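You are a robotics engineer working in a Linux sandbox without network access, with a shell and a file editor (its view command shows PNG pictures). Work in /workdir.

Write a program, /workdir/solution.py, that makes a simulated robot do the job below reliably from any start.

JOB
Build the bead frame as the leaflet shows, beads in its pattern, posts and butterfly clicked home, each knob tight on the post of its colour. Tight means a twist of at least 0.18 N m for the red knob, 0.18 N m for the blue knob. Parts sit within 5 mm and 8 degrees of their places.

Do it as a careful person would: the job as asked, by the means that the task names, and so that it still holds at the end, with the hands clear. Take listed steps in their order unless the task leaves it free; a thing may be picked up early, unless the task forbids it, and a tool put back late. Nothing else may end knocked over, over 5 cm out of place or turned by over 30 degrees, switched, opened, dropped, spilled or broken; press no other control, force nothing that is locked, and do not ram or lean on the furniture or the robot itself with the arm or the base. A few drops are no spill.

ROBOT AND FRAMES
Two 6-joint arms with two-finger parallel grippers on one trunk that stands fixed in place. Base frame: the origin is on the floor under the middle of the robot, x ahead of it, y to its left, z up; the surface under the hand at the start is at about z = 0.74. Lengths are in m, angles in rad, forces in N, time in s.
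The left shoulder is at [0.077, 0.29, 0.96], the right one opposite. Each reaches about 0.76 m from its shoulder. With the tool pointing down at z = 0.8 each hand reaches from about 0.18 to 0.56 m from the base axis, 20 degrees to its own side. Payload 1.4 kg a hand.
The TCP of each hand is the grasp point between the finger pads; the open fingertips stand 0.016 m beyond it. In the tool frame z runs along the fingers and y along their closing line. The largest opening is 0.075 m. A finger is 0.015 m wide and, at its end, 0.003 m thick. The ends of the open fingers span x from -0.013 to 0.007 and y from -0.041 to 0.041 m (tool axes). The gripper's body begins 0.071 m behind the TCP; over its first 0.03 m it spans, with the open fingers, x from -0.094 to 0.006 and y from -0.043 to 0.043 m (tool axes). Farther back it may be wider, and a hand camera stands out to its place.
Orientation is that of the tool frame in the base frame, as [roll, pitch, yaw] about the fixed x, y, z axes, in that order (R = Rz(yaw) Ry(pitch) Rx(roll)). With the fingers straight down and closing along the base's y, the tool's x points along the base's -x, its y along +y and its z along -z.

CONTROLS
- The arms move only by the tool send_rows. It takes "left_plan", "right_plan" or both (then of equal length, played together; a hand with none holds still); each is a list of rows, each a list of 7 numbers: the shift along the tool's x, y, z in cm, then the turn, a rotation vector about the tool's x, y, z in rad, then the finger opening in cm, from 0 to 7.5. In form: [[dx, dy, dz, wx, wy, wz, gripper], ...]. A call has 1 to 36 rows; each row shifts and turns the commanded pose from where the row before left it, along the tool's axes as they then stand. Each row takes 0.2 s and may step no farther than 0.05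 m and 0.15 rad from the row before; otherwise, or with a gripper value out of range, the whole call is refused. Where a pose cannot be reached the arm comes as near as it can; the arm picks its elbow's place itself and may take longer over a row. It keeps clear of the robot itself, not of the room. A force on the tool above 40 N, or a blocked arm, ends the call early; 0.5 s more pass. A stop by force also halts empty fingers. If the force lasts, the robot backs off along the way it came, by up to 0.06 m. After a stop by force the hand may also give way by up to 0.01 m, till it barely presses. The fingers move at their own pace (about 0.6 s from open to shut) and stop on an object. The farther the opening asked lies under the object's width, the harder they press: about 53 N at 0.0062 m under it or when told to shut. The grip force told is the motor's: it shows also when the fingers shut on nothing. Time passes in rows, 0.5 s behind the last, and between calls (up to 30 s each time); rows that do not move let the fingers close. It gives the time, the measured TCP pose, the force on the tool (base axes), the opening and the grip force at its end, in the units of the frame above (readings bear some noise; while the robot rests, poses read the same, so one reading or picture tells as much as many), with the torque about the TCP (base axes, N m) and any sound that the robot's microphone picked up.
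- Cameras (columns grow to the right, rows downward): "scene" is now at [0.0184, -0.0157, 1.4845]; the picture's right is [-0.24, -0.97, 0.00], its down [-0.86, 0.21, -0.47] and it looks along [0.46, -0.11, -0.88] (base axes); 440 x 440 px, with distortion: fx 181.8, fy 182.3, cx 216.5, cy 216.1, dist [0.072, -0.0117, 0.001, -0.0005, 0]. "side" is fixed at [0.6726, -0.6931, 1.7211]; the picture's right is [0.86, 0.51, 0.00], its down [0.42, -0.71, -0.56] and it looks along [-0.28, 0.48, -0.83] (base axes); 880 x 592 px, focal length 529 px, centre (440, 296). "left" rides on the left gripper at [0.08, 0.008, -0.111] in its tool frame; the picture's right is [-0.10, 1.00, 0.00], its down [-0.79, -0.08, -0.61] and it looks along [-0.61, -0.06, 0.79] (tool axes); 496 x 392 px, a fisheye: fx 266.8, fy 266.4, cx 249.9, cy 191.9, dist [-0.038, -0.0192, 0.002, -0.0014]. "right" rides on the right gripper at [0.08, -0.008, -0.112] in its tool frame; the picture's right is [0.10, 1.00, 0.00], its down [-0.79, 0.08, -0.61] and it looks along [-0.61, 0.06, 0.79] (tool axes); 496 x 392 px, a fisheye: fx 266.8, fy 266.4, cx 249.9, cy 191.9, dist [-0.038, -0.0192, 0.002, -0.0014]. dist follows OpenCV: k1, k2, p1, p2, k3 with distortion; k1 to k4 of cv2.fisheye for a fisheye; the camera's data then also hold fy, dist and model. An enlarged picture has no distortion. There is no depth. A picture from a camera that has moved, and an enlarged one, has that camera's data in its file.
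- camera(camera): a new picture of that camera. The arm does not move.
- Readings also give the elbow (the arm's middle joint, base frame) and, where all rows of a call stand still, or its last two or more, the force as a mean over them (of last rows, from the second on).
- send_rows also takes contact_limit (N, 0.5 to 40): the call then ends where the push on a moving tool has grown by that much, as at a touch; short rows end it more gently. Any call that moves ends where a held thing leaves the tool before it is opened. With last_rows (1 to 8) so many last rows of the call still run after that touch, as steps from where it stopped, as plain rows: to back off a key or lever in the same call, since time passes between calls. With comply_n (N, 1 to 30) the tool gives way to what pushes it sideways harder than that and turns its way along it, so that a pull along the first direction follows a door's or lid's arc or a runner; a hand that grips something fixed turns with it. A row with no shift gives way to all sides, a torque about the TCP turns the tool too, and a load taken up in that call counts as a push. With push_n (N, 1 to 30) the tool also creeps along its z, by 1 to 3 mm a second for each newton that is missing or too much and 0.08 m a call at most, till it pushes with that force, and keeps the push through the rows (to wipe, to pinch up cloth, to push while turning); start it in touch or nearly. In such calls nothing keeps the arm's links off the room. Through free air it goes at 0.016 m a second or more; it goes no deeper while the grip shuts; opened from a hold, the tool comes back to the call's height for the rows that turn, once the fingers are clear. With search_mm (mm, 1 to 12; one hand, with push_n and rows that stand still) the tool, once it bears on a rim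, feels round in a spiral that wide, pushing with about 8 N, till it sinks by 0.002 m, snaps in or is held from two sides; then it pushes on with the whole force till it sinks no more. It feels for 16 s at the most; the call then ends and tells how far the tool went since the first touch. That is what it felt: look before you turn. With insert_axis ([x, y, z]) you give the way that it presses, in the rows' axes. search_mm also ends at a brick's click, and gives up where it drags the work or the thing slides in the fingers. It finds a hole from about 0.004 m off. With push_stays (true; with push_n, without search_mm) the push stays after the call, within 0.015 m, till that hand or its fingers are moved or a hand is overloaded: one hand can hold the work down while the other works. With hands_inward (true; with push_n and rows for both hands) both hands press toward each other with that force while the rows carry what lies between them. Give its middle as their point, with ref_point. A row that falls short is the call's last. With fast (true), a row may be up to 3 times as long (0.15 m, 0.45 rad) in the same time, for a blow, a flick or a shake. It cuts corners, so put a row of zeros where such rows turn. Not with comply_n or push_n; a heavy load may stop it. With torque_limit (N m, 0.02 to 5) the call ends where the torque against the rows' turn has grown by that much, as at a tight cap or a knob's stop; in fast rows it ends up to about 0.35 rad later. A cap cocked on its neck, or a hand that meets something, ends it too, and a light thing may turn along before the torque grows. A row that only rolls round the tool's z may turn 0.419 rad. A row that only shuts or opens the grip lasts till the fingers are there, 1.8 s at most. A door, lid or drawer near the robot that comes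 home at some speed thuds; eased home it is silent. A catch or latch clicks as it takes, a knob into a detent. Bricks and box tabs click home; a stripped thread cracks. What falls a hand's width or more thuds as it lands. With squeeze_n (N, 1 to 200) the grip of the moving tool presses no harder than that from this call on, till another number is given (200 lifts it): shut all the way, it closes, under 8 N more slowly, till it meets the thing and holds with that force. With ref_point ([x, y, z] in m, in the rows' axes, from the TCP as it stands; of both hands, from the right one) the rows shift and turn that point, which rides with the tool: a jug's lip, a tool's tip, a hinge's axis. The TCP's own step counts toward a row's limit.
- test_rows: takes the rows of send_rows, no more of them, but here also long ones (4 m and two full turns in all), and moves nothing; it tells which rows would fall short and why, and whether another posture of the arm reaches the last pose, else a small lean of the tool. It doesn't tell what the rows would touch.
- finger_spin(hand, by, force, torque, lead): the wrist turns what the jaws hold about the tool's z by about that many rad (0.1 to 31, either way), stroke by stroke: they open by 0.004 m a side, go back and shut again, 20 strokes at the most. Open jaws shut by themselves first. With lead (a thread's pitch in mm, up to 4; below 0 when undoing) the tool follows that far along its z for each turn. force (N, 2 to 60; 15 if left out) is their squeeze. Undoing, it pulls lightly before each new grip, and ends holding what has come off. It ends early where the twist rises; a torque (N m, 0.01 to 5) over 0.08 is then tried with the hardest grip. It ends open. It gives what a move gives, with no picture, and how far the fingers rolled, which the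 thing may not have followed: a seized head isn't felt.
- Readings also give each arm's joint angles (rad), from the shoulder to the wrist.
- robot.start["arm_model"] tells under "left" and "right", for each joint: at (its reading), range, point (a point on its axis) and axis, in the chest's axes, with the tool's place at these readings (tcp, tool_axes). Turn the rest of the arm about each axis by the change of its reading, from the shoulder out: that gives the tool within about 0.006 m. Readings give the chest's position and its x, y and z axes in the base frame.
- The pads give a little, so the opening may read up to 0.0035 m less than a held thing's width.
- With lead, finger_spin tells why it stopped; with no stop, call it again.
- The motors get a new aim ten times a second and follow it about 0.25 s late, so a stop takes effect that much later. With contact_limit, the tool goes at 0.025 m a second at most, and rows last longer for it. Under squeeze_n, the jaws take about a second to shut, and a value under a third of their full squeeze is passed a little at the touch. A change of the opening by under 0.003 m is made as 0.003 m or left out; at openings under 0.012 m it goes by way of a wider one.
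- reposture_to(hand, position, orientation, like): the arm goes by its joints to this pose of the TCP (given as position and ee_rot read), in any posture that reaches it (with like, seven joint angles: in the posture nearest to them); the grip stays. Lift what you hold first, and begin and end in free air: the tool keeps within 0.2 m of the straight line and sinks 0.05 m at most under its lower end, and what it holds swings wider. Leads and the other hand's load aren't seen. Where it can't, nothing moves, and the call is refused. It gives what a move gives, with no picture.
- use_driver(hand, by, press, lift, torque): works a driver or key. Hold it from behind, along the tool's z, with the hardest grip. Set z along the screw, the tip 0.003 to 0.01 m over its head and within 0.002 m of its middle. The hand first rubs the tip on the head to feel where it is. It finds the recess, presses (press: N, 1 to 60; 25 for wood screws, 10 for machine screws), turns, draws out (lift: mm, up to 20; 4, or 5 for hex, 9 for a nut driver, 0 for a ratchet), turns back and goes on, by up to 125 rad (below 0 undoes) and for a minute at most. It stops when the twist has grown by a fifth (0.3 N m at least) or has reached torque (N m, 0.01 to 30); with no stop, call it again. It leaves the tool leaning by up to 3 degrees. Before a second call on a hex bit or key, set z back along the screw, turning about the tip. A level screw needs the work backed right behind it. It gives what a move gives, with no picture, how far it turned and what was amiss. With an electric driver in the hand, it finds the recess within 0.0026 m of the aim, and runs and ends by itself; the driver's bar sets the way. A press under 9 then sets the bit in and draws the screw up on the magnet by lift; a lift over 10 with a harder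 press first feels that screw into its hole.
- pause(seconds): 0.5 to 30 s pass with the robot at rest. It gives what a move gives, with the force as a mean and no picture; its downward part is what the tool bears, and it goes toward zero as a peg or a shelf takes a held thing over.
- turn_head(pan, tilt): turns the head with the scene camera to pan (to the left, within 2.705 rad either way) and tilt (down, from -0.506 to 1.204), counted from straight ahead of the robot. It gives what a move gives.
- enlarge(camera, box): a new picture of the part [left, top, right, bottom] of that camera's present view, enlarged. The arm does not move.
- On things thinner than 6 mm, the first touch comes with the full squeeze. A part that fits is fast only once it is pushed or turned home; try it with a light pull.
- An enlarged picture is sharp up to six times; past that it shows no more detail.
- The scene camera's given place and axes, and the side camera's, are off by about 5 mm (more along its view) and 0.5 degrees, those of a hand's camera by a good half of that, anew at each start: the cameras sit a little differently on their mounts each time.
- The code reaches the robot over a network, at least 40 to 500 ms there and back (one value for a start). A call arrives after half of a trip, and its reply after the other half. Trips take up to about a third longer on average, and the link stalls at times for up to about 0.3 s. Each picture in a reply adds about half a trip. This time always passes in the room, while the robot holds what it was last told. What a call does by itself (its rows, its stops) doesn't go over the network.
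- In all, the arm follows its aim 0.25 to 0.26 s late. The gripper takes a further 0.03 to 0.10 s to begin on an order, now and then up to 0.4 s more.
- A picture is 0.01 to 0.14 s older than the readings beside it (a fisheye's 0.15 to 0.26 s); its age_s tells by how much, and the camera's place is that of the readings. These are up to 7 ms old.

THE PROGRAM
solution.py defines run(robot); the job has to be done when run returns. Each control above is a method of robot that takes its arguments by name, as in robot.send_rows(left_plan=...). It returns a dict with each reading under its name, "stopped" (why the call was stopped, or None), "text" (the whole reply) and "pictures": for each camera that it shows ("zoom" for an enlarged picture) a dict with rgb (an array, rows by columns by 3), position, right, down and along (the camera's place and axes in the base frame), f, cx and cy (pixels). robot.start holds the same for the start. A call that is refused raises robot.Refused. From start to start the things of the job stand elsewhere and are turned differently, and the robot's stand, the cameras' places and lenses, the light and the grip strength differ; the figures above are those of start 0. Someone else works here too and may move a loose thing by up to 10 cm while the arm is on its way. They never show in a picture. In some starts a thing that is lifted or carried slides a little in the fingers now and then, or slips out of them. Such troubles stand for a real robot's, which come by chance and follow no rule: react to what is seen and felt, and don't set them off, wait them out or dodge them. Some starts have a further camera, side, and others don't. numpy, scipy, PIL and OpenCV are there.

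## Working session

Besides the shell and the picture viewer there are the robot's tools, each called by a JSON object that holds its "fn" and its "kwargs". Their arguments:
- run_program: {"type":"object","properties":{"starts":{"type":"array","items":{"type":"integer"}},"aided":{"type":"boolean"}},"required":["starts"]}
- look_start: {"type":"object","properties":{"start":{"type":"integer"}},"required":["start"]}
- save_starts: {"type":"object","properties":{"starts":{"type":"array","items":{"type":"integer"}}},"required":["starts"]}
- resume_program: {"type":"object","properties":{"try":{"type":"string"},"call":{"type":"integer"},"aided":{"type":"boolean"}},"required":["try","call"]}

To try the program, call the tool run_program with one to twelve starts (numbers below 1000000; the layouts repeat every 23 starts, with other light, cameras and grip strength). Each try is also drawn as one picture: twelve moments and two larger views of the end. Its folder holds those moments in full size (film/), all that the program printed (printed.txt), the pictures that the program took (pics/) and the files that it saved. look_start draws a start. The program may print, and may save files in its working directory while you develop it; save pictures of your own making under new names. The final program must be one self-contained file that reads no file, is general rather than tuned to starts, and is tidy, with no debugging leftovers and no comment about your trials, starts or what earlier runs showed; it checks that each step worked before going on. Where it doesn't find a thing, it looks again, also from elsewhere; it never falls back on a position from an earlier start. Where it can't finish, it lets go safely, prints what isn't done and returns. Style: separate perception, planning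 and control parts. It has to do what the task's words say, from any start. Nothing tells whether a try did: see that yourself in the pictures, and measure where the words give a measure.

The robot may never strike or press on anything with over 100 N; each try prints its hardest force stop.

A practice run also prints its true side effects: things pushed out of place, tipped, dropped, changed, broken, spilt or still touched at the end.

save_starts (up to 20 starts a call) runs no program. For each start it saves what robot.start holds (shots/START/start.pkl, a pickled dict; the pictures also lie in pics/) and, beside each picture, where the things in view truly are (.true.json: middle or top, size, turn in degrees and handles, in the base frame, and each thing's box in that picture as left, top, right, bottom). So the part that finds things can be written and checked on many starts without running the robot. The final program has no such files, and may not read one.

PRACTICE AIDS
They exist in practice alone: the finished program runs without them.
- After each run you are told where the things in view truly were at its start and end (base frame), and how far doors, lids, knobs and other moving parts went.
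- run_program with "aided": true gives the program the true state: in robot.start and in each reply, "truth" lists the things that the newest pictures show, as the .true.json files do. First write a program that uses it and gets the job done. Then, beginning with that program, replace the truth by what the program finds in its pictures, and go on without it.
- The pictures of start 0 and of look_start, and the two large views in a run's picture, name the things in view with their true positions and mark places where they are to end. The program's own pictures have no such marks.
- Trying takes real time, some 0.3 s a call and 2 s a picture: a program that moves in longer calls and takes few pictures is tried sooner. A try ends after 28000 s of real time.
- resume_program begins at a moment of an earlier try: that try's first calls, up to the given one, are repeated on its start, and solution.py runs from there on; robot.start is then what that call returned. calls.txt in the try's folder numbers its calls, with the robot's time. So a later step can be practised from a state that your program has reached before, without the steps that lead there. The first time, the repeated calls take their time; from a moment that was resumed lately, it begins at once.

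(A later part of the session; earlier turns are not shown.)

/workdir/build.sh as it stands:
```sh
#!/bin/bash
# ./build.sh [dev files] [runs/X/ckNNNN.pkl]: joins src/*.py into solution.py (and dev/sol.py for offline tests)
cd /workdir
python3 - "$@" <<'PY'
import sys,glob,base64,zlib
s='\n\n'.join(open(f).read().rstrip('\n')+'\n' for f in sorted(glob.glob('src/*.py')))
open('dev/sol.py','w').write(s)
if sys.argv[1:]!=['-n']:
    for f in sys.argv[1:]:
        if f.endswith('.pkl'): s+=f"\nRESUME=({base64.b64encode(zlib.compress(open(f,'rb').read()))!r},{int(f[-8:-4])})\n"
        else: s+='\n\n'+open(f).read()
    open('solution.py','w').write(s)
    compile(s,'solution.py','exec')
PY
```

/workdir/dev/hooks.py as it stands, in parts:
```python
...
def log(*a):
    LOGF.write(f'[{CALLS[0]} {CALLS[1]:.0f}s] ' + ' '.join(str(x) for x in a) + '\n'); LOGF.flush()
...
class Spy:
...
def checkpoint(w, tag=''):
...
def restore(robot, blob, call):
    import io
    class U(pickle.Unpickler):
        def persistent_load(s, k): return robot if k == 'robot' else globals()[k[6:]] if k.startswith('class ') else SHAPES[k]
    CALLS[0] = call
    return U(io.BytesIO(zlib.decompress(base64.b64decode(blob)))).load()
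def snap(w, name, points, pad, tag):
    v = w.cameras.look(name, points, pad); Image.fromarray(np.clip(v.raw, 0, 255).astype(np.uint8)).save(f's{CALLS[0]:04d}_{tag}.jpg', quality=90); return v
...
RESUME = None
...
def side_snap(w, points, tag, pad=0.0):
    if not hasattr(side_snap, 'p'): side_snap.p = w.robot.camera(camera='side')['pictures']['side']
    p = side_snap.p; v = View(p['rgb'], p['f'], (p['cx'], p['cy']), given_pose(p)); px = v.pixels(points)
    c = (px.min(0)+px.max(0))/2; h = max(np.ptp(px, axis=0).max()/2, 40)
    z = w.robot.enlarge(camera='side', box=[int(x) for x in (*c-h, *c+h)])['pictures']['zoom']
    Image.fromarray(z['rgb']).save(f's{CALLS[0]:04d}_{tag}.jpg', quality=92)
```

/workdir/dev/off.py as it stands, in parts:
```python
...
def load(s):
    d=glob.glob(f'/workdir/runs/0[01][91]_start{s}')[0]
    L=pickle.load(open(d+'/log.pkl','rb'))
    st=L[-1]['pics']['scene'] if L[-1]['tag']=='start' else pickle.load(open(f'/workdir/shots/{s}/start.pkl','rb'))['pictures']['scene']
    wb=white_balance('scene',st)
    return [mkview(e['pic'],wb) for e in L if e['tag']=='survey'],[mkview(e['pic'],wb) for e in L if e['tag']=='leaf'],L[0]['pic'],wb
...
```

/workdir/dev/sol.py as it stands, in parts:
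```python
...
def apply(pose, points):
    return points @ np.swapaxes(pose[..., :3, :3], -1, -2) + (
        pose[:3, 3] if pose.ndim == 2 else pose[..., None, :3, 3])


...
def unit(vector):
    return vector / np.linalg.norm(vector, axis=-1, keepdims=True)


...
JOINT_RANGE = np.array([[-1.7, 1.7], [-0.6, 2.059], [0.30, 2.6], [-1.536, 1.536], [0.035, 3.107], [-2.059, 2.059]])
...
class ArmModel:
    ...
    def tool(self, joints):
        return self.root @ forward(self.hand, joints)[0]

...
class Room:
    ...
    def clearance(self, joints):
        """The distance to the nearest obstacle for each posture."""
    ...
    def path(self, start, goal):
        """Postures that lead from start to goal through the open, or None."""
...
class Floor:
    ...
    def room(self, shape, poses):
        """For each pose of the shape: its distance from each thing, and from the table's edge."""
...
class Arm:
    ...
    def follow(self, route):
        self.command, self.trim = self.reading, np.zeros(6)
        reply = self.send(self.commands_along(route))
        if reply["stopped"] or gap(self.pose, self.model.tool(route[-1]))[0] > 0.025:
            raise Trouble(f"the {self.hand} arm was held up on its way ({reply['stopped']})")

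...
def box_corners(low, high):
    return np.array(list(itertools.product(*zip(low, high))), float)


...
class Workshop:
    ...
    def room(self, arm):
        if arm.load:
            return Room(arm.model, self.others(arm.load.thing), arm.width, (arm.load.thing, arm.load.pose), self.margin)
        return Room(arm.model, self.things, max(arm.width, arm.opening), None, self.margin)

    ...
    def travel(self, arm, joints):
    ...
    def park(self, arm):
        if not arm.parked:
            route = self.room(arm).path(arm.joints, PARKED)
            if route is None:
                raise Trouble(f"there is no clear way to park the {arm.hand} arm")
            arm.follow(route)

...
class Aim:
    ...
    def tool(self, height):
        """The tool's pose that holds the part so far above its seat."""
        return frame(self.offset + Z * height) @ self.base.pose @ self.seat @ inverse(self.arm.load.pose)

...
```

```bash
cd /workdir && cat src/i_job.py dev/hooks.py dev/exp3.py dev/exp2.py dev/ck.py dev/mont.py dev/off.py dev/t4.py dev/dry.py
```

```text
# ======================================================================================
# The job.
# ======================================================================================

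class Aim:
    """A held part on its way down to its seat. The offset is what touches have taught."""

    def __init__(self, arm, base, step, seat):
        self.arm, self.base, self.step, self.seat, self.offset = arm, base, step, seat, np.zeros(3)

    def tool(self, height):
        """The tool's pose that holds the part so far above its seat."""
        return frame(self.offset + Z * height) @ self.base.pose @ self.seat @ inverse(self.arm.load.pose)

    @property
    def miss(self):
        """From the seat to the part, at the end that goes in."""
        thing = self.arm.load.thing
        foot = thing.shape.centre * (1 - np.sign(self.seat[2, 2]))
        return apply(thing.pose, foot) - apply(self.base.pose @ self.seat, foot) - self.offset

    @property
    def height(self):
        return self.miss[2]

    def learn(self, height):
        """The part has touched at this height. Pictures leave most doubt along the line of sight."""
        sight = unit((self.arm.pose @ self.arm.model.mount)[:3, 3] - apply(self.base.pose @ self.seat, Z * 0))
        self.offset = self.offset + sight * (self.height - height) / max(sight[2], 0.4)


class Job(Workshop):
    def __init__(self, robot):
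        super().__init__(robot)
        self.steps = []

    def prepare(self):
        self.first_look()
        self.steps = building_steps(self.pattern)
        self.calibrate(6)
        self.margin = 0.02
        self.things = find_kit(self.view_from_above(), self.things[:1], self.table)
        self.base = self.loose("base")[0]

    def shift_thing(self, plan):
        self.put_down(self.take(plan), plan.end)

    def set_up_base(self):
        site, in_way = building_sites(self.models, self.base, self.things, self.table)[0]
        for thing in in_way:
            goal = next(step for step in self.steps if step.kind == thing.kind).goal(site)
            self.shift_thing(stopover(self.models, thing, self.others(thing), self.table, goal, [Thing("base", site)]))
        self.shift_thing(Planner(self.models, self.base, self.others(self.base)).transfer(Goal([site], 0.02)))
        self.calibrate(3)

    def fetch(self, step):
        """Takes a part for the step into a hand that can build it in."""
        goal = step.goal(self.base.pose)
        for _ in range(3):
            loose = sorted(self.loose(step.kind), key=lambda thing: reaches(self.models, thing.centre).min())
            plans = [plan for thing in loose if (plan := Planner(self.models, thing, self.others(thing)).transfer(goal))]
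            if plans:
                return self.take(min(plans, key=lambda plan: plan.cost))
            plans = (stopover(self.models, thing, self.others(thing), self.table, goal) for thing in loose)
            plan = next(filter(None, plans), None)
            if plan is None:
                break
            self.shift_thing(plan)
        raise Trouble(f"no {step.kind} can be brought to its place")

    def hover(self, arm, step):
        """Brings the load to above its place, and measures it and the frame."""
        load, others = arm.load, self.others(arm.load.thing)
        goal = step.goal(self.base.pose)
        end = Planner(self.models, load.thing, others).best_end(arm.hand, inverse(load.pose), load.width, goal)
        if end is None:
            raise Trouble(f"the {load.thing.kind} sits too far askew in the hand")
        aim = Aim(arm, self.base, step, inverse(self.base.pose) @ end)
        self.travel(arm, arm.model.solve(showing_pose(
            self.room(arm), aim.tool(goal.rise + 0.016), load, others, self.base.pose[:3, 1])))
        self.check_load(arm)
        if not self.check_frame(arm):
            raise Trouble("the frame is not where it was seen")
        return aim

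    def align(self, aim):
        """Sinks to just above the first touch, looking and correcting on the way."""
        arm, rise = aim.arm, aim.step.depth + HOVER
        arm.creep(aim.tool(rise + 0.010), aim.tool(rise + 0.007))
        for extra in (0.004, 0.001, -0.001, -0.002):
            self.check_frame(arm, True)
            log('  miss', mm(np.r_[aim.miss, 0, 0, 0]))
            if extra < 0 and np.linalg.norm(aim.miss[:2]) < 0.0006:
                break
            arm.creep(aim.tool(rise + extra))

    def bear_down(self, aim, force=5):
        """Sinks with a light push till the part goes no farther."""
        for _ in range(4):
            before = aim.height
            aim.arm.press(force, rows=int(np.clip(before / 0.004, 4, 12)))
            log('  bear', mm(np.r_[aim.miss, 0, 0, 0]))
            if before - aim.height < 0.001:
                break

    def plug_in(self, aim):
        depth = aim.step.depth
        for attempt in range(5):
            self.align(aim)
            self.bear_down(aim)
            if aim.height < depth / 2:
                return
            aim.learn(depth - 0.0005)
            log('LEARNED', aim.offset * 1000)
            aim.arm.glide(raised(aim.arm.pose, HOVER + 0.008))
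            self.check_load(aim.arm)
        raise Trouble(f"the {aim.step.kind} does not go in")

    def click_home(self, aim):
        start = aim.arm.pose
        for force in (12, 17, 22, 26, 30):
            reply = aim.arm.press(force)
            log('  click', force, mm(np.r_[aim.miss, 0, 0, 0]))
            if "snap" in reply["text"] or np.linalg.norm(difference(aim.arm.pose, start)[:2]) > 0.005:
                break
        aim.arm.press(1)
# ---------------- dev hooks (not part of the final program) ----------------
import pickle, time, traceback, base64, zlib
from PIL import Image
np.set_printoptions(precision=4, suppress=True, linewidth=200)
LOGF = open('log.txt', 'w'); CALLS = [0, 0.0]; VIEWS = []
def log(*a):
    LOGF.write(f'[{CALLS[0]} {CALLS[1]:.0f}s] ' + ' '.join(str(x) for x in a) + '\n'); LOGF.flush()
def mm(d): return '(' + ' '.join(f'{v*1000:.1f}' for v in d[:3]) + ' | ' + ' '.join(f'{v/DEG:.1f}' for v in d[3:]) + ')'
class Spy:
    def __init__(s, r): s.__dict__['r'] = r
    def __getattr__(s, n):
        f = getattr(s.r, n)
        if n in ('start', 'Refused'): return f
        def g(**k):
            r = f(**k); CALLS[0] += 1; CALLS[1] = r.get('t', CALLS[1])
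            if 'truth' in r: s.__dict__['truth'] = r['truth']
            extra = [l for l in r['text'].split('\n') if l and not l.startswith(('left', 'right', 't:', 'chest', 'head'))]
            opts = {a: b for a, b in k.items() if not a.endswith('_plan') and a != 'insert_axis'}
            if n not in ('enlarge', 'camera', 'turn_head') and (extra or opts or r['stopped']):
                h = k.get('hand') or ('left' if 'left_plan' in k else 'right')
                log('  call', n, h, opts, 'F', r.get(h + '_ft_force'), 'w', r.get(h + '_width'), ' / '.join(extra)[:420])
            return r
        return g
_fit = fit_outline; QUIET = [False]
def overlay(view, solids, poses):
    im = np.ascontiguousarray(np.clip(view.rgb, 0, 255).astype(np.uint8))
    for pose, col in poses:
        for s in solids:
            if view.local(apply(pose, s.corners))[:, 2].min() > 0.01:
                cv2.polylines(im, [np.round(np.clip(view.silhouette(pose, s), -3000, 3000) * 8).astype(np.int32)], True, col, 1, cv2.LINE_AA, 3)
    return im
def kind_of(solids):
    return next((k for k, s in SHAPES.items() if solids[0] is s.solids[0]), '?')
def keep(view, tag, **k):
    VIEWS.append(dict(tag=tag, rgb=np.clip(view.raw, 0, 255).astype(np.uint8), focal=view.focal, middle=view.middle, pose=view.pose, **k))
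    pickle.dump(VIEWS, open('views.pkl', 'wb'))
_vinit = View.__init__
def vinit(s, rgb, *a, **k): _vinit(s, rgb, *a, **k); s.raw = rgb
View.__init__ = vinit
def traced(cls, *names):
    for n in names:
        def wrap(f, n=n):
            def g(s, *a, **k):
                log(n, *[getattr(x, 'kind', getattr(x, 'hand', '')) for x in a]); return f(s, *a, **k)
            return g
        setattr(cls, n, wrap(getattr(cls, n)))
def checkpoint(w, tag=''):
    class P(pickle.Pickler):
        def persistent_id(s, o):
            if isinstance(o, Spy): return 'robot'
            if isinstance(o, Shape): return next(k for k, v in SHAPES.items() if v is o)
            if isinstance(o, type) and o.__name__ in globals(): return 'class ' + o.__name__
    import io
    for l in w.cameras.lenses.values(): l['rgb'] = np.zeros(l['rgb'].shape[:2] + (0,), np.uint8)
    f = io.BytesIO(); P(f, 2).dump(w); open(f'ck{CALLS[0]:04d}.pkl', 'wb').write(f.getvalue()); log('CHECKPOINT', tag)
def restore(robot, blob, call):
    import io
    class U(pickle.Unpickler):
        def persistent_load(s, k): return robot if k == 'robot' else globals()[k[6:]] if k.startswith('class ') else SHAPES[k]
    CALLS[0] = call
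    return U(io.BytesIO(zlib.decompress(base64.b64decode(blob)))).load()
def snap(w, name, points, pad, tag):
    v = w.cameras.look(name, points, pad); Image.fromarray(np.clip(v.raw, 0, 255).astype(np.uint8)).save(f's{CALLS[0]:04d}_{tag}.jpg', quality=90); return v
_locate = locate
def locate(view, solids, pose, doubt, others=(), turns=(0,)):
    f = _locate(view, solids, pose, doubt, others, turns); k = kind_of(solids)
    log('  fit', k, mm(difference(f.pose, pose)), f'sup {f.support:.2f} n {f.seen}')
    Image.fromarray(overlay(view, solids, [(pose, (255, 0, 255)), (f.pose, (0, 255, 255))])).save(f'f{CALLS[0]:04d}_{k.replace(" ", "")}.jpg', quality=88)
    return f
RESUME = None
TRACEF = open('trace.txt', 'w'); _finish = Arm.finish
def finish(s, reply, astray=False):
    r = read_pose(reply, s.hand)
    TRACEF.write(f"[{CALLS[0]}] {s.hand} at {r[:3,3].round(4)} read-cmd {mm(difference(r, s.command))} trim {mm(s.trim)} F {reply[s.hand+'_ft_force']} M {reply[s.hand+'_moment']} w {reply[s.hand+'_width']} {'ASTRAY' if astray else ''} {'STOP' if reply['stopped'] else ''}\n"); TRACEF.flush()
    return _finish(s, reply, astray)
Arm.finish = finish
_refine = Workshop.refine
def refine(s, name, solids, pose, others, doubt, start, otherwise=None):
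    views = s.cameras.close_ups(name, [(start, solid) for solid in solids], others)
    f = views and fit_outline(views, solids, pose, doubt, others, 8.0, start); k = kind_of(solids)
    if f:
        log('  refine', k, len(views), mm(difference(f.pose, start)), f'sup {f.support:.2f} n {f.seen:.0f} z {f.pose[2,3]:.4f}')
        Image.fromarray(np.hstack([overlay(v, solids, [(f.pose, (0, 255, 255))]) for v in views])).save(f'r{CALLS[0]:04d}_{k.replace(" ", "")}.jpg', quality=85)
    return f.pose if f and f.support > 0.55 else otherwise
Workshop.refine = refine
def side_snap(w, points, tag, pad=0.0):
    if not hasattr(side_snap, 'p'): side_snap.p = w.robot.camera(camera='side')['pictures']['side']
    p = side_snap.p; v = View(p['rgb'], p['f'], (p['cx'], p['cy']), given_pose(p)); px = v.pixels(points)
    c = (px.min(0)+px.max(0))/2; h = max(np.ptp(px, axis=0).max()/2, 40)
    z = w.robot.enlarge(camera='side', box=[int(x) for x in (*c-h, *c+h)])['pictures']['zoom']
    Image.fromarray(z['rgb']).save(f's{CALLS[0]:04d}_{tag}.jpg', quality=92)
def done(w, aim):
    arm = aim.arm; thing = arm.load.thing; thing.seat = aim.seat; w.set_base(w.base.pose); w.let_go(arm)
    ok = any(w.check_frame(arm) and w.find_again(arm, thing) for _ in w.viewpoints(arm, thing))
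    log('RESULT', ok, thing.kind, mm(difference(inverse(w.base.pose) @ thing.pose, aim.seat))); w.set_base(w.base.pose)
    checkpoint(w, 'built ' + thing.kind)
def run(robot):
    try:
        w = restore(Spy(robot), *RESUME)
        step = w.steps[13]
        aim = w.hover(w.fetch(step), step); w.plug_in(aim); w.click_home(aim); done(w, aim)
        step = w.steps[14]
        arm = w.fetch(step); checkpoint(w, 'fetched rail')
        w.aim = w.hover(arm, step); checkpoint(w, 'hover rail')
        snap(w, arm.hand, corners_of(arm.load.thing), 0.05, 'rail')
        snap(w, 'scene', corners_of(arm.load.thing), 0.02, 'railscene')
        side_snap(w, corners_of(arm.load.thing), 'side')
    except Exception:
        log(traceback.format_exc()); print(traceback.format_exc()[-600:])
traced(Workshop,'take','put_down','let_go','look_again')
traced(Job,'hover','learn_from_touch')
def run(robot):
    try:
        if RESUME: w = restore(Spy(robot), *RESUME)
        else:
            w = Job(Spy(robot)); w.prepare(); checkpoint(w,'prepared')
            w.set_up_base(); checkpoint(w,'base')
        for st in w.steps:
            if 'knob' in st.kind or 'rail' in st.kind: break
            for k in range(3):
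              try:
                if not hasattr(st,'thing'): w.build(st)
              except Trouble as e:
                log('TROUBLE',e)
                if any(a.load for a in w.arms.values()) or k==2: raise
                w.look_again(); log([(t.kind,t.pose[:3,3].round(3).tolist()) for t in w.things if t.kind==st.kind])
    except Exception:
        log(traceback.format_exc()); print(traceback.format_exc()[-600:])
from off import *
import sol,io
class Spy: pass
def ck(f):
    class U(pickle.Unpickler):
        def persistent_load(s,k): return None if k=='robot' else getattr(sol,k[6:]) if k.startswith('class ') else SHAPES[k]
    return U(open(f,'rb')).load()
from PIL import Image
def pic(w,f,hand):
    p=json.load(open(f+'.json'));rgb=np.array(Image.open(f+'.png').convert('RGB'))
    rd=given_pose(p);bl=[]
    if hand!='scene':
        a=w.arms[hand];a.reading=rd@inverse(a.model.given_mount);rd=solve_joints(hand,a.reading);bl=[(a.pose,s) for s in gripper_solids(a.width)]
        if a.load: a.load.thing.pose=a.pose@a.load.pose
    return View(rgb*w.cameras.gains[hand],p['f'],(p['cx']-.5,p['cy']-.5),w.cameras.calibration.camera_pose(hand,rd),bl)
def mm(d): return '(' + ' '.join(f'{v*1000:.1f}' for v in d[:3]) + ' | ' + ' '.join(f'{v/DEG:.1f}' for v in d[3:]) + ')'
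import sys
from PIL import Image, ImageDraw
def mont(fs,out='/tmp/m1.png',cols=3,h=496,labels=None):
    ims=[(Image.open(f).convert('RGB') if isinstance(f,str) else Image.fromarray(f)) for f in fs]
    ims=[im.resize((int(im.width*h/im.height),h),Image.LANCZOS) for im in ims]
    rows=[ims[i:i+cols] for i in range(0,len(ims),cols)]
    W=Image.new('RGB',(max(sum(i.width for i in r) for r in rows),h*len(rows)))
    k=0
    for j,r in enumerate(rows):
        x=0
        for im in r:
            W.paste(im,(x,j*h))
            t=labels[k] if labels else (fs[k].split('/')[-1] if isinstance(fs[k],str) else str(k))
            d=ImageDraw.Draw(W); d.rectangle((x,j*h,x+6*len(t)+4,j*h+12),fill='black'); d.text((x+2,j*h),t,fill='yellow')
            x+=im.width;k+=1
    W.save(out)
if __name__=='__main__':
    mont(sys.argv[3:],cols=int(sys.argv[1]),h=int(sys.argv[2]))
import os;os.environ['OMP_NUM_THREADS']='1';os.environ['OPENBLAS_NUM_THREADS']='1'
from sol import *
import pickle,time,json,glob,sys
from mont import mont
np.set_printoptions(precision=4,suppress=True,linewidth=200)
def mkview(p,wb): return View(p['rgb']*wb,p['f'],(p['cx']-.5,p['cy']-.5),given_pose(p))
def load(s):
    d=glob.glob(f'/workdir/runs/0[01][91]_start{s}')[0]
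    L=pickle.load(open(d+'/log.pkl','rb'))
    st=L[-1]['pics']['scene'] if L[-1]['tag']=='start' else pickle.load(open(f'/workdir/shots/{s}/start.pkl','rb'))['pictures']['scene']
    wb=white_balance('scene',st)
    return [mkview(e['pic'],wb) for e in L if e['tag']=='survey'],[mkview(e['pic'],wb) for e in L if e['tag']=='leaf'],L[0]['pic'],wb
def truth(s):
    th={}
    for f in glob.glob(f'/workdir/shots/{s%23}/pics/*.true.json'):
        for t in json.load(open(f))['things']: th[(t['name'],tuple(t['centre']))]=t
    return list(th.values())
def draw(view,things,k=1):
    im=np.ascontiguousarray(np.clip(view.rgb,0,255).astype(np.uint8))
    if k!=1: im=cv2.resize(im,None,fx=k,fy=k)
    for t in things:
        for b in (t.bodies() if isinstance(t,Thing) else [t]):
            cv2.polylines(im,[np.round(((np.clip(view.silhouette(*b),-3000,3000)+.5)*k-.5)*8).astype(np.int32)],True,(0,255,255),1,cv2.LINE_AA,3)
    return im
from off import *
ims=[];stats={}
for s in map(int,sys.argv[1:]):
    sv,lv,full,wb=load(s);t0=time.time()
    top=top_view(sv);table=find_table(top)
    axes=LOOKING_DOWN@turn(X*50*DEG)[:3,:3]
    lf=stitch(lv,axes,1000,(700,350),(1200,650))
    pose,m=find_leaflet(lf);pat,pose=read_pattern(lf,pose)
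    known=find_kit(top,[Thing('leaflet',pose)],table);out=''
    for kind,n in KIT.items():
        f=[t for t in known if t.kind==kind]
        out+=f' {kind[:5]}:'+','.join(f'{t.merit*100:.0f}'+('' if lean(t.pose)<.2 else 'L') for t in f)+'?'*(n-len(f))
    print(s,table.ravel().round(2)[[0,1,3]],pose[:2,3].round(2),round(heading(pose)/DEG),round(m,2),pat and ' '.join(''.join(k[0] for k in l) for l in pat),out,round(time.time()-t0))
    if '?' in out or not pat: ims.append(draw(top,known)[150:,100:1350])
    pickle.dump(([(t.kind,t.pose) for t in known],table,pat),open(f'/tmp/scene{s%23}.pkl','wb'))
    for t in known[1:]:
        for sol in t.shape.solids:
            if not sol.colour: continue
            bl=np.random.default_rng(0).dirichlet(np.full(8,.6),300)@sol.bounds;P=apply(t.pose,bl[sol.distance(bl)<-0.002])
            P=P[~hidden(top.eye,P,[b for b in bodies_of(known) if b[1] is not sol or b[0] is not t.pose],0.002)]
            if len(P)>5:
                x,y=chroma(sample(top.rgb,top.pixels(P)));stats.setdefault((t.kind,sol.colour),[]).append(np.c_[(np.degrees(np.arctan2(y,x))+40)%360-40,np.hypot(x,y)])
for k,v in stats.items():
    v=np.vstack(v);print(k,np.percentile(v[:,0],[2,10,50,90,98]).round(),np.percentile(v[:,1],[2,10,50,90,98]).round(2))
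if ims: mont(ims[:6],cols=2,h=450)
from scenes import *
import sol
PAT=[['ball','cube','drum'],['drum','ball','cube'],['cube','drum','ball']]
M={h:ArmModel(h,np.eye(4)) for h in SIDES}
def desc(p):
    t0=p.thing.pose@p.grasp
    return f"{p.hand[0].upper()}{np.degrees(np.arccos(-t0[2,2])):.0f}"
def dry(s):
    T,table=scene(s);t0=time.time();out=[]
    miss=[k for k,n in KIT.items() if sum(t.kind==k for t in T)<n]
    base=[t for t in T if t.kind=='base'][0]
    oth=lambda t:[o for o in T if o is not t]
    sites=building_sites(M,base,T,table)
    if not sites: print(s,'NO SITE');return
    site,way=sites[0];steps=building_steps(PAT)
    out.append(f"site({site[0,3]:.2f},{site[1,3]:.2f},{heading(site)/DEG:.0f})")
    for t in way:
        goal=[st for st in steps if st.kind==t.kind][0].goal(site)
        p=stopover(M,t,oth(t),table,goal,[Thing('base',site)])
        if not p: out.append('NOCLEAR '+t.kind);continue
        t.pose=p.end;out.append(f'~{t.kind}:{desc(p)}({p.end[0,3]:.2f},{p.end[1,3]:.2f})')
    p=Planner(M,base,oth(base)).transfer(Goal([site],0.02))
    out.append('base:'+(desc(p) if p else 'FAIL'));base.pose=site
    for st in steps:
        goal=st.goal(site)
        for k in range(3):
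            loose=[t for t in T if t.kind==st.kind and t.seat is None]
            if not loose: break
            plans=[(Planner(M,t,oth(t))) for t in loose];plans=[(pl.transfer(goal),pl) for pl in plans];plans=[x for x in plans if x[0]]
            if plans:
                p,pl=min(plans,key=lambda x:x[0].cost);ab=pl.descent(p.hand,p.grasp,p.width,p.end,goal)[1]
                out.append(f"{st.kind.split()[-1][:4]}:{desc(p)}"+(f'^{ab*100:.0f}' if ab else ''));p.thing.pose=p.end;p.thing.seat=st.seat;break
            for t in sorted(loose,key=lambda t:reaches(M,t.centre).min()):
                p=stopover(M,t,oth(t),table,goal)
                if p: break
            if not p:
                out.append(f'FAIL {st.kind} {t.centre[:2].round(2)} r={reaches(M,t.centre).min():.3f}');t.pose=goal.poses[0];t.seat=st.seat;break
            t.pose=p.end;out.append(f'~{t.kind}:{desc(p)}({p.end[0,3]:.2f},{p.end[1,3]:.2f})')
    if os.environ.get('V'): print(' '.join(out))
    print(s,miss or '',out[0],'moves',sum(o[0]=='~' for o in out),[o for o in out if 'FAIL' in o or 'NOCL' in o],f'{time.time()-t0:.0f}s',flush=True)
if __name__=='__main__':
    print(len(FINGER_SKIN),len(HAND_SKIN['left']))
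    for s in map(int,sys.argv[1:]): dry(s)
```

```bash
cd /workdir && ls runs/024_start0 | head -80; tail -40 runs/024_start0/log.txt | cut -c1-260; ls start0/pics shots | head -60
```

```text
calls.txt
ck0672.pkl
ck0684.pkl
f0633_bluepost.jpg
f0641_bluepost.jpg
f0643_base.jpg
f0669_base.jpg
f0672_bluepost.jpg
f0676_rail.jpg
f0687_rail.jpg
f0690_base.jpg
film
film.png
log.txt
pics
printed.txt
r0642_bluepost.jpg
r0644_base.jpg
r0649_base.jpg
r0652_base.jpg
r0655_base.jpg
r0658_base.jpg
r0671_base.jpg
r0678_rail.jpg
r0689_rail.jpg
solution.py
trace.txt
[649 880s]   refine base 2 (-0.4 0.6 0.1 | -0.6 -0.1 0.0) sup 0.94 n 259 z 0.7407
[649 880s]   miss (-0.5 -1.8 35.0 | 0.0 0.0 0.0)
[652 882s]   refine base 2 (-0.6 -0.1 0.9 | 0.3 0.0 0.0) sup 0.97 n 263 z 0.7416
[652 882s]   miss (0.7 0.3 33.7 | 0.0 0.0 0.0)
[655 884s]   refine base 2 (0.1 -0.3 -0.6 | 0.1 0.0 -0.0) sup 0.97 n 261 z 0.7410
[655 884s]   miss (1.2 0.8 33.0 | 0.0 0.0 0.0)
[658 886s]   refine base 2 (0.4 -0.5 0.8 | 0.1 -0.0 -0.1) sup 0.96 n 251 z 0.7418
[658 886s]   miss (0.6 -0.4 28.4 | 0.0 0.0 0.0)
[660 889s]   call send_rows right {'push_n': 5} F [-0.3, 0.4, 1.8] w 0.0253 
[660 889s]   bear (0.1 0.3 17.0 | 0.0 0.0 0.0)
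[661 891s]   call send_rows right {'push_n': 5} F [0.1, -0.9, 1.5] w 0.0253 
[661 891s]   bear (-0.5 0.8 9.1 | 0.0 0.0 0.0)
[662 892s]   call send_rows right {'push_n': 5} F [0.4, -0.7, 1.1] w 0.0253 
[662 892s]   bear (-0.9 1.0 1.9 | 0.0 0.0 0.0)
[663 894s]   call send_rows right {'push_n': 5} F [0.5, 0.7, 5.3] w 0.0253 
[663 894s]   bear (-0.7 0.5 -0.0 | 0.0 0.0 0.0)
[664 896s]   call send_rows right {'push_n': 12} F [0.3, 0.2, 12.4] w 0.0253 
[664 896s]   click 12 (-0.6 1.0 -0.6 | 0.0 0.0 0.0)
[665 898s]   call send_rows right {'push_n': 17} F [-1.7, -1.1, 17.5] w 0.0253 heard: snap
[665 898s]   click 17 (1.6 0.5 -2.2 | 0.0 0.0 0.0)
[666 899s]   call send_rows right {'push_n': 1} F [-1.9, -2.2, 2.9] w 0.0253 
[669 902s]   fit base (-0.3 1.1 3.4 | -0.2 -0.1 0.3) sup 0.93 n 129.0
[671 902s]   refine base 2 (0.2 -0.2 -1.5 | 0.2 -0.2 -0.0) sup 0.97 n 405 z 0.7419
[672 902s]   fit blue post (1.5 -0.3 -1.3 | 0.0 0.0 -1.9) sup 0.98 n 64.0
[672 902s] RESULT True blue post (0.3 1.5 -1.3 | -0.0 -0.0 -1.9)
[672 902s] CHECKPOINT built blue post
[676 910s]   fit rail (-0.8 0.1 2.4 | -0.2 -0.0 -0.2) sup 1.00 n 80.0
[678 910s]   refine rail 2 (0.0 -0.2 0.3 | 0.2 0.1 -0.0) sup 0.84 n 129 z 0.7427
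[684 918s] CHECKPOINT fetched rail
[687 924s]   fit rail (1.7 -1.4 1.9 | -0.5 0.1 0.4) sup 0.89 n 80.0
[689 924s]   refine rail 2 (0.2 0.7 -0.8 | 0.1 -0.1 -0.0) sup 0.80 n 163 z 0.9820
[690 924s]   fit base (-1.0 2.3 -0.6 | -0.1 -0.0 -0.1) sup 1.00 n 13.0
[690 924s] Traceback (most recent call last):
  File "solution.py", line 2115, in run
    w.aim = w.hover(arm, step); checkpoint(w, 'hover rail')
            ~~~~~~~^^^^^^^^^^^
  File "solution.py", line 1964, in hover
    raise Trouble("the frame is not where it was seen")
<run_path>.Trouble: the frame is not where it was seen

shots:
0
1
10
11
12
13
14
15
16
17
18
19
2
20
21
22
3
4
5
6
7
8
9

start0/pics:
000_left.json
000_left.png
000_right.json
000_right.png
000_scene.json
000_scene.png
000_side.json
000_side.png
```

View /workdir/start0/pics/000_side.png

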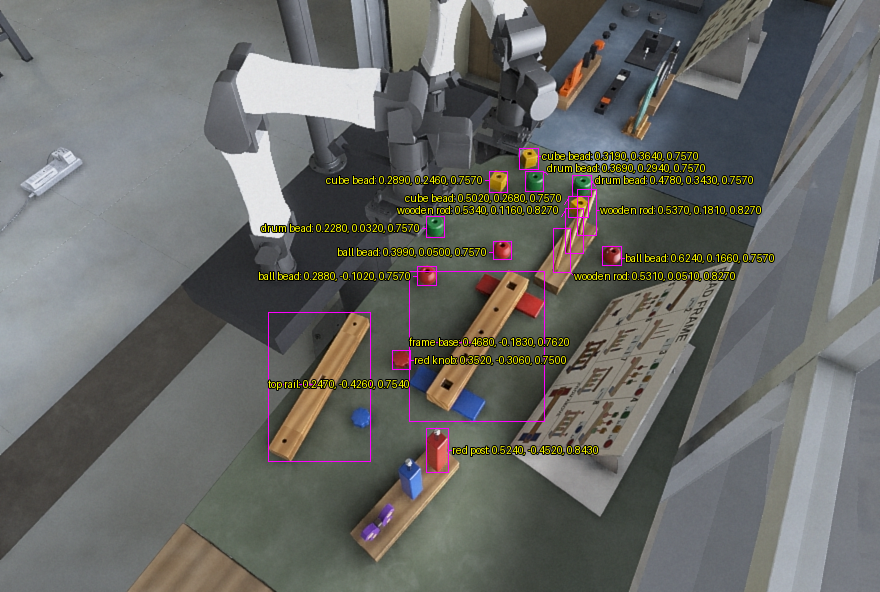

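```bash
cd /workdir && python3 dev/mont.py 3 496 runs/024_start0/f0687_rail.jpg runs/024_start0/f0690_base.jpg runs/024_start0/f0676_rail.jpg runs/024_start0/r0689_rail.jpg; ls runs/024_start0/film runs/024_start0/pics | tail -30
```

```text
710_zoom.json
710_zoom.png
711_zoom.json
711_zoom.png
723_zoom.json
723_zoom.png
724_zoom.json
724_zoom.png
725_zoom.json
725_zoom.png
726_zoom.json
726_zoom.png
729_zoom.json
729_zoom.png
730_zoom.json
730_zoom.png
731_zoom.json
731_zoom.png
732_zoom.json
732_zoom.png
740_zoom.json
740_zoom.png
741_zoom.json
741_zoom.png
742_zoom.json
742_zoom.png
743_zoom.json
743_zoom.png
744_zoom.json
744_zoom.png
```

View /tmp/m1.png

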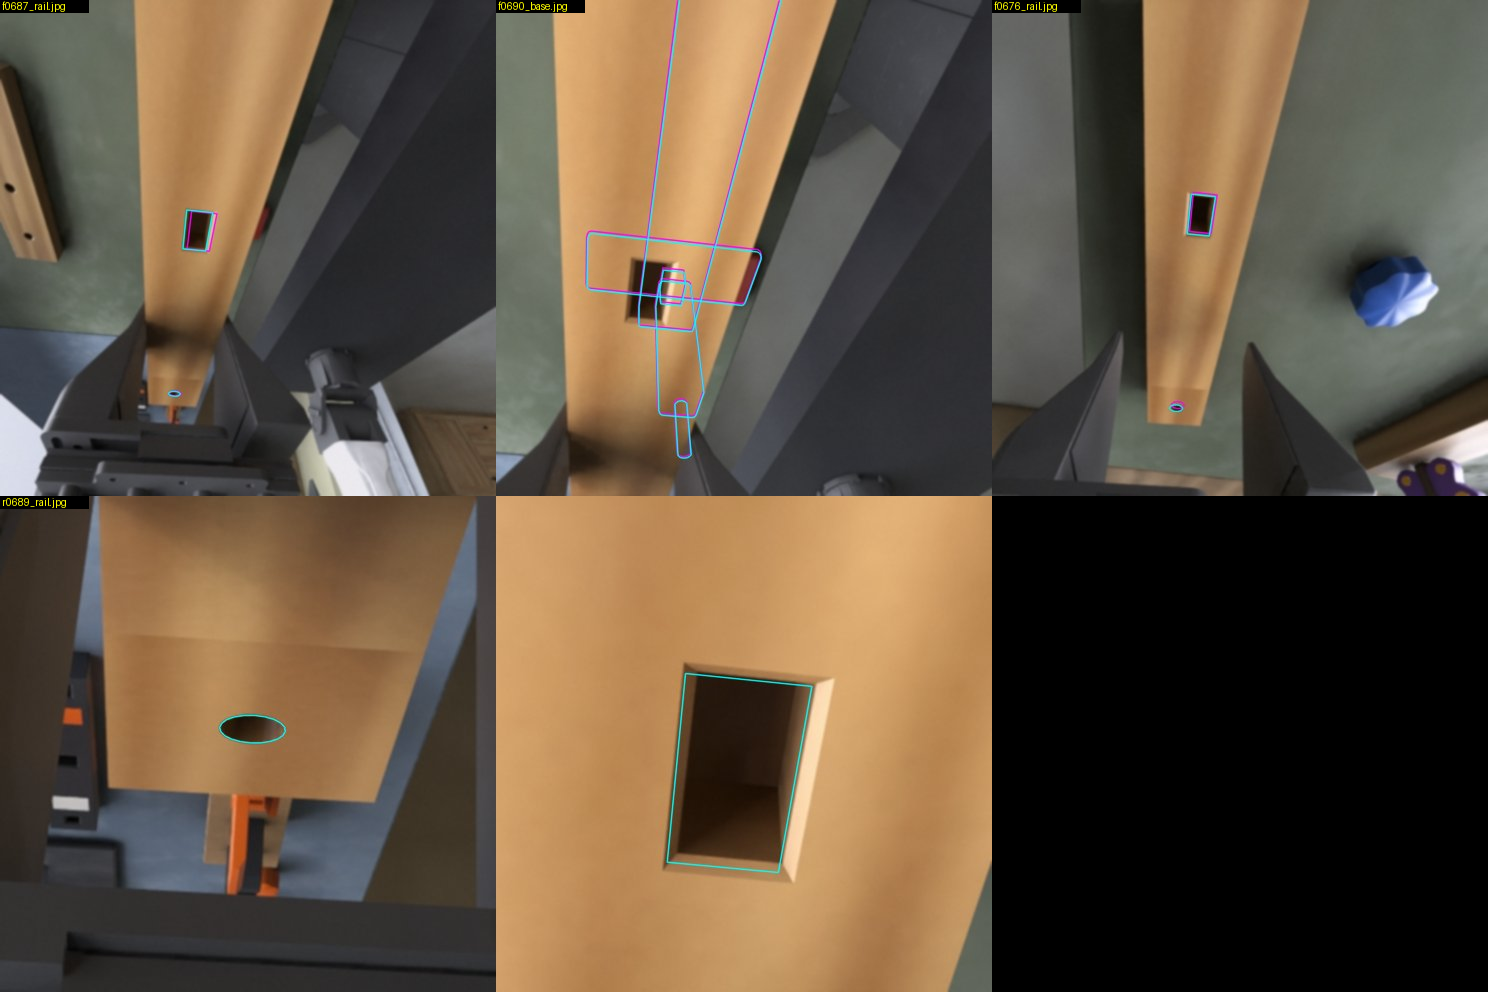

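View /workdir/runs/024_start0/film.png

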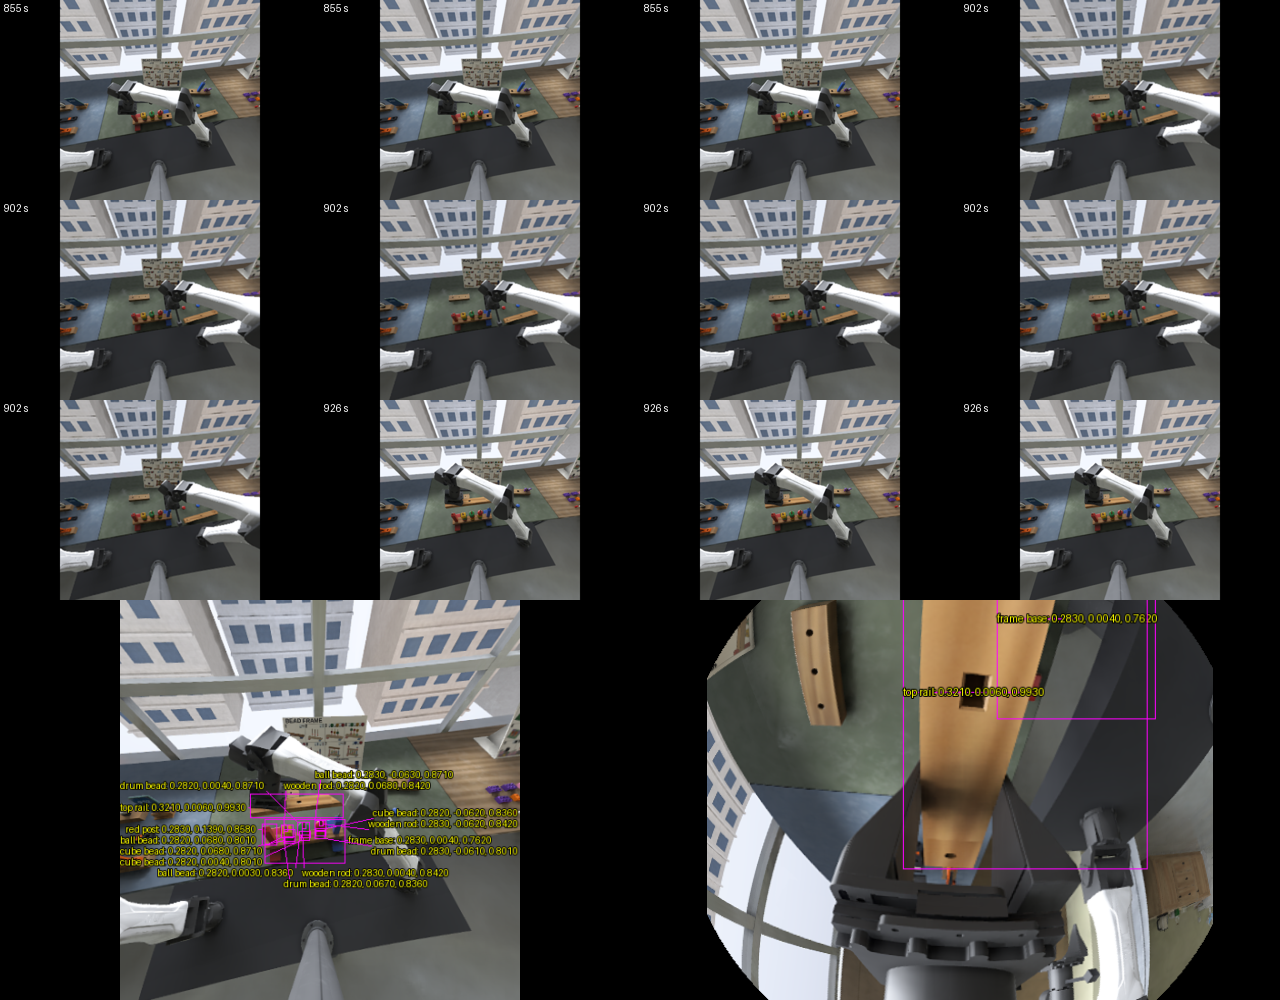

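```bash
cd /workdir && cat > dev/exp3.py <<'EOF'
def run(robot):
    try:
        w = restore(Spy(robot), *RESUME)
        arm = w.arms['right']; L = w.arms['left']; rail = arm.load.thing
        for tag, q in (('a', [-0.3, 0.0, 1.45, 1.2, 1.57 + 1.4, 0]), ('b', [-0.3, 0.0, 1.45, 1.2, 1.57 - 1.4, 0])):
            q = np.array(q); n = (arm.model.tool(q) @ arm.load.pose)[:3, 2]
            w.travel(arm, q); log(tag, n, rail.centre)
            for x in (-0.13, -0.064, 0.03):
                pts = apply(rail.pose, box_corners((x - .03, -.02, 0), (x + .03, .02, .028)))
                if n[1] > 0: side_snap(w, pts, 'side')
                else: snap(w, 'scene', pts, 0.0, 'scene')
            if n[1] < 0:
                rnd = np.random.default_rng(0)
                J = rnd.uniform(JOINT_RANGE[:, 0] + .1, JOINT_RANGE[:, 1] - .1, (200000, 6)); C = L.model.tool(J) @ L.model.mount
                ray = rail.centre - C[:, :3, 3]; d = np.linalg.norm(ray, axis=1)
                ok = ((unit(ray) * C[:, :3, 2]).sum(1) > .97) & (unit(ray) @ n > .93) & (d > .27) & (d < .36)
                J = J[ok]; room = w.room(L); J = J[room.clearance(J) > .03]; log(len(J))
                j = J[np.argmin(np.abs(J - L.joints).max(1))]
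                L.follow(room.path(L.joints, j))
                for x in (-0.135, -0.064, 0.0, 0.064, 0.135):
                    snap(w, 'left', apply(rail.pose, box_corners((x - .025, -.02, 0), (x + .025, .02, .0))), 0.005, 'under')
                checkpoint(w, 'under')
                w.park(L)
    except Exception:
        log(traceback.format_exc()); print(traceback.format_exc()[-600:])
EOF
./build.sh dev/hooks.py dev/exp3.py runs/024_start0/ck0684.pkl
```

```text
(no output)
```

{"fn": "resume_program", "kwargs": {"try": "024_start0", "call": 684}}

```text
start 0: the program ran to its end; ended at 944 s after 17 calls; force stops 0; side effects: bf rail is still touched; picture: runs/025_start0/film.png
truly, at the start (base frame, m): frame base middle [0.468, -0.183, 0.762], turned -91.0 degrees; wooden rod middle [0.537, 0.181, 0.827], turned 177.0 degrees; wooden rod middle [0.534, 0.116, 0.827], turned 177.0 degrees; wooden rod middle [0.531, 0.051, 0.827], turned 177.0 degrees; ball bead middle [0.288, -0.102, 0.757], turned -140.0 degrees; ball bead middle [0.399, 0.05, 0.757], turned -10.0 degrees; ball bead middle [0.624, 0.166, 0.757], turned -168.0 degrees; cube bead middle [0.289, 0.246, 0.757], turned -87.0 degrees; cube bead middle [0.319, 0.364, 0.757], turned 53.0 degrees; cube bead middle [0.502, 0.268, 0.757], turned -24.0 degrees; drum bead middle [0.478, 0.343, 0.757], turned -124.0 degrees; drum bead middle [0.228, 0.032, 0.757], turned 132.0 degrees; drum bead middle [0.369, 0.294, 0.757], turned 169.0 degrees; top rail middle [0.247, -0.426, 0.754], turned -82.0 degrees; red post middle [0.524, -0.452, 0.843], turned -101.0 degrees; red knob middle [0.352, -0.306, 0.75], turned 63.0 degrees
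truly, at the end (base frame, m): frame base middle [0.283, 0.004, 0.762], turned -90.0 degrees; wooden rod middle [0.283, 0.068, 0.842], turned 55.0 degrees; wooden rod middle [0.283, 0.004, 0.842], turned -155.0 degrees; wooden rod middle [0.283, -0.062, 0.842], turned 48.0 degrees; ball bead middle [0.282, 0.003, 0.836], turned 174.0 degrees; ball bead middle [0.284, -0.063, 0.871], turned 125.0 degrees; ball bead middle [0.282, 0.068, 0.801], turned 121.0 degrees; cube bead middle [0.282, 0.068, 0.871], turned -90.0 degrees; cube bead middle [0.282, -0.062, 0.836], turned 0.0 degrees; cube bead middle [0.282, 0.004, 0.801], turned 180.0 degrees; drum bead middle [0.282, 0.004, 0.871], turned 57.0 degrees; drum bead middle [0.283, -0.061, 0.801], turned -48.0 degrees; drum bead middle [0.282, 0.067, 0.836], turned 170.0 degrees; top rail middle [0.304, -0.211, 1.171], turned -1.0 degrees; red post middle [0.283, 0.139, 0.858], turned 0.0 degrees; red knob middle [0.352, -0.306, 0.75], turned 63.0 degrees
```

```bash
cd /workdir && cat runs/025_start0/log.txt | cut -c1-200; python3 dev/mont.py 4 380 runs/025_start0/s0*.jpg
```

```text
[685 921s] a [0.422  0.8643 0.2736] [ 0.2163 -0.5122  1.172 ]
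[690 928s] b [-0.1399 -0.9546  0.2631] [ 0.3029 -0.2112  1.1723]
[693 928s] 45
[700 936s] CHECKPOINT under
```

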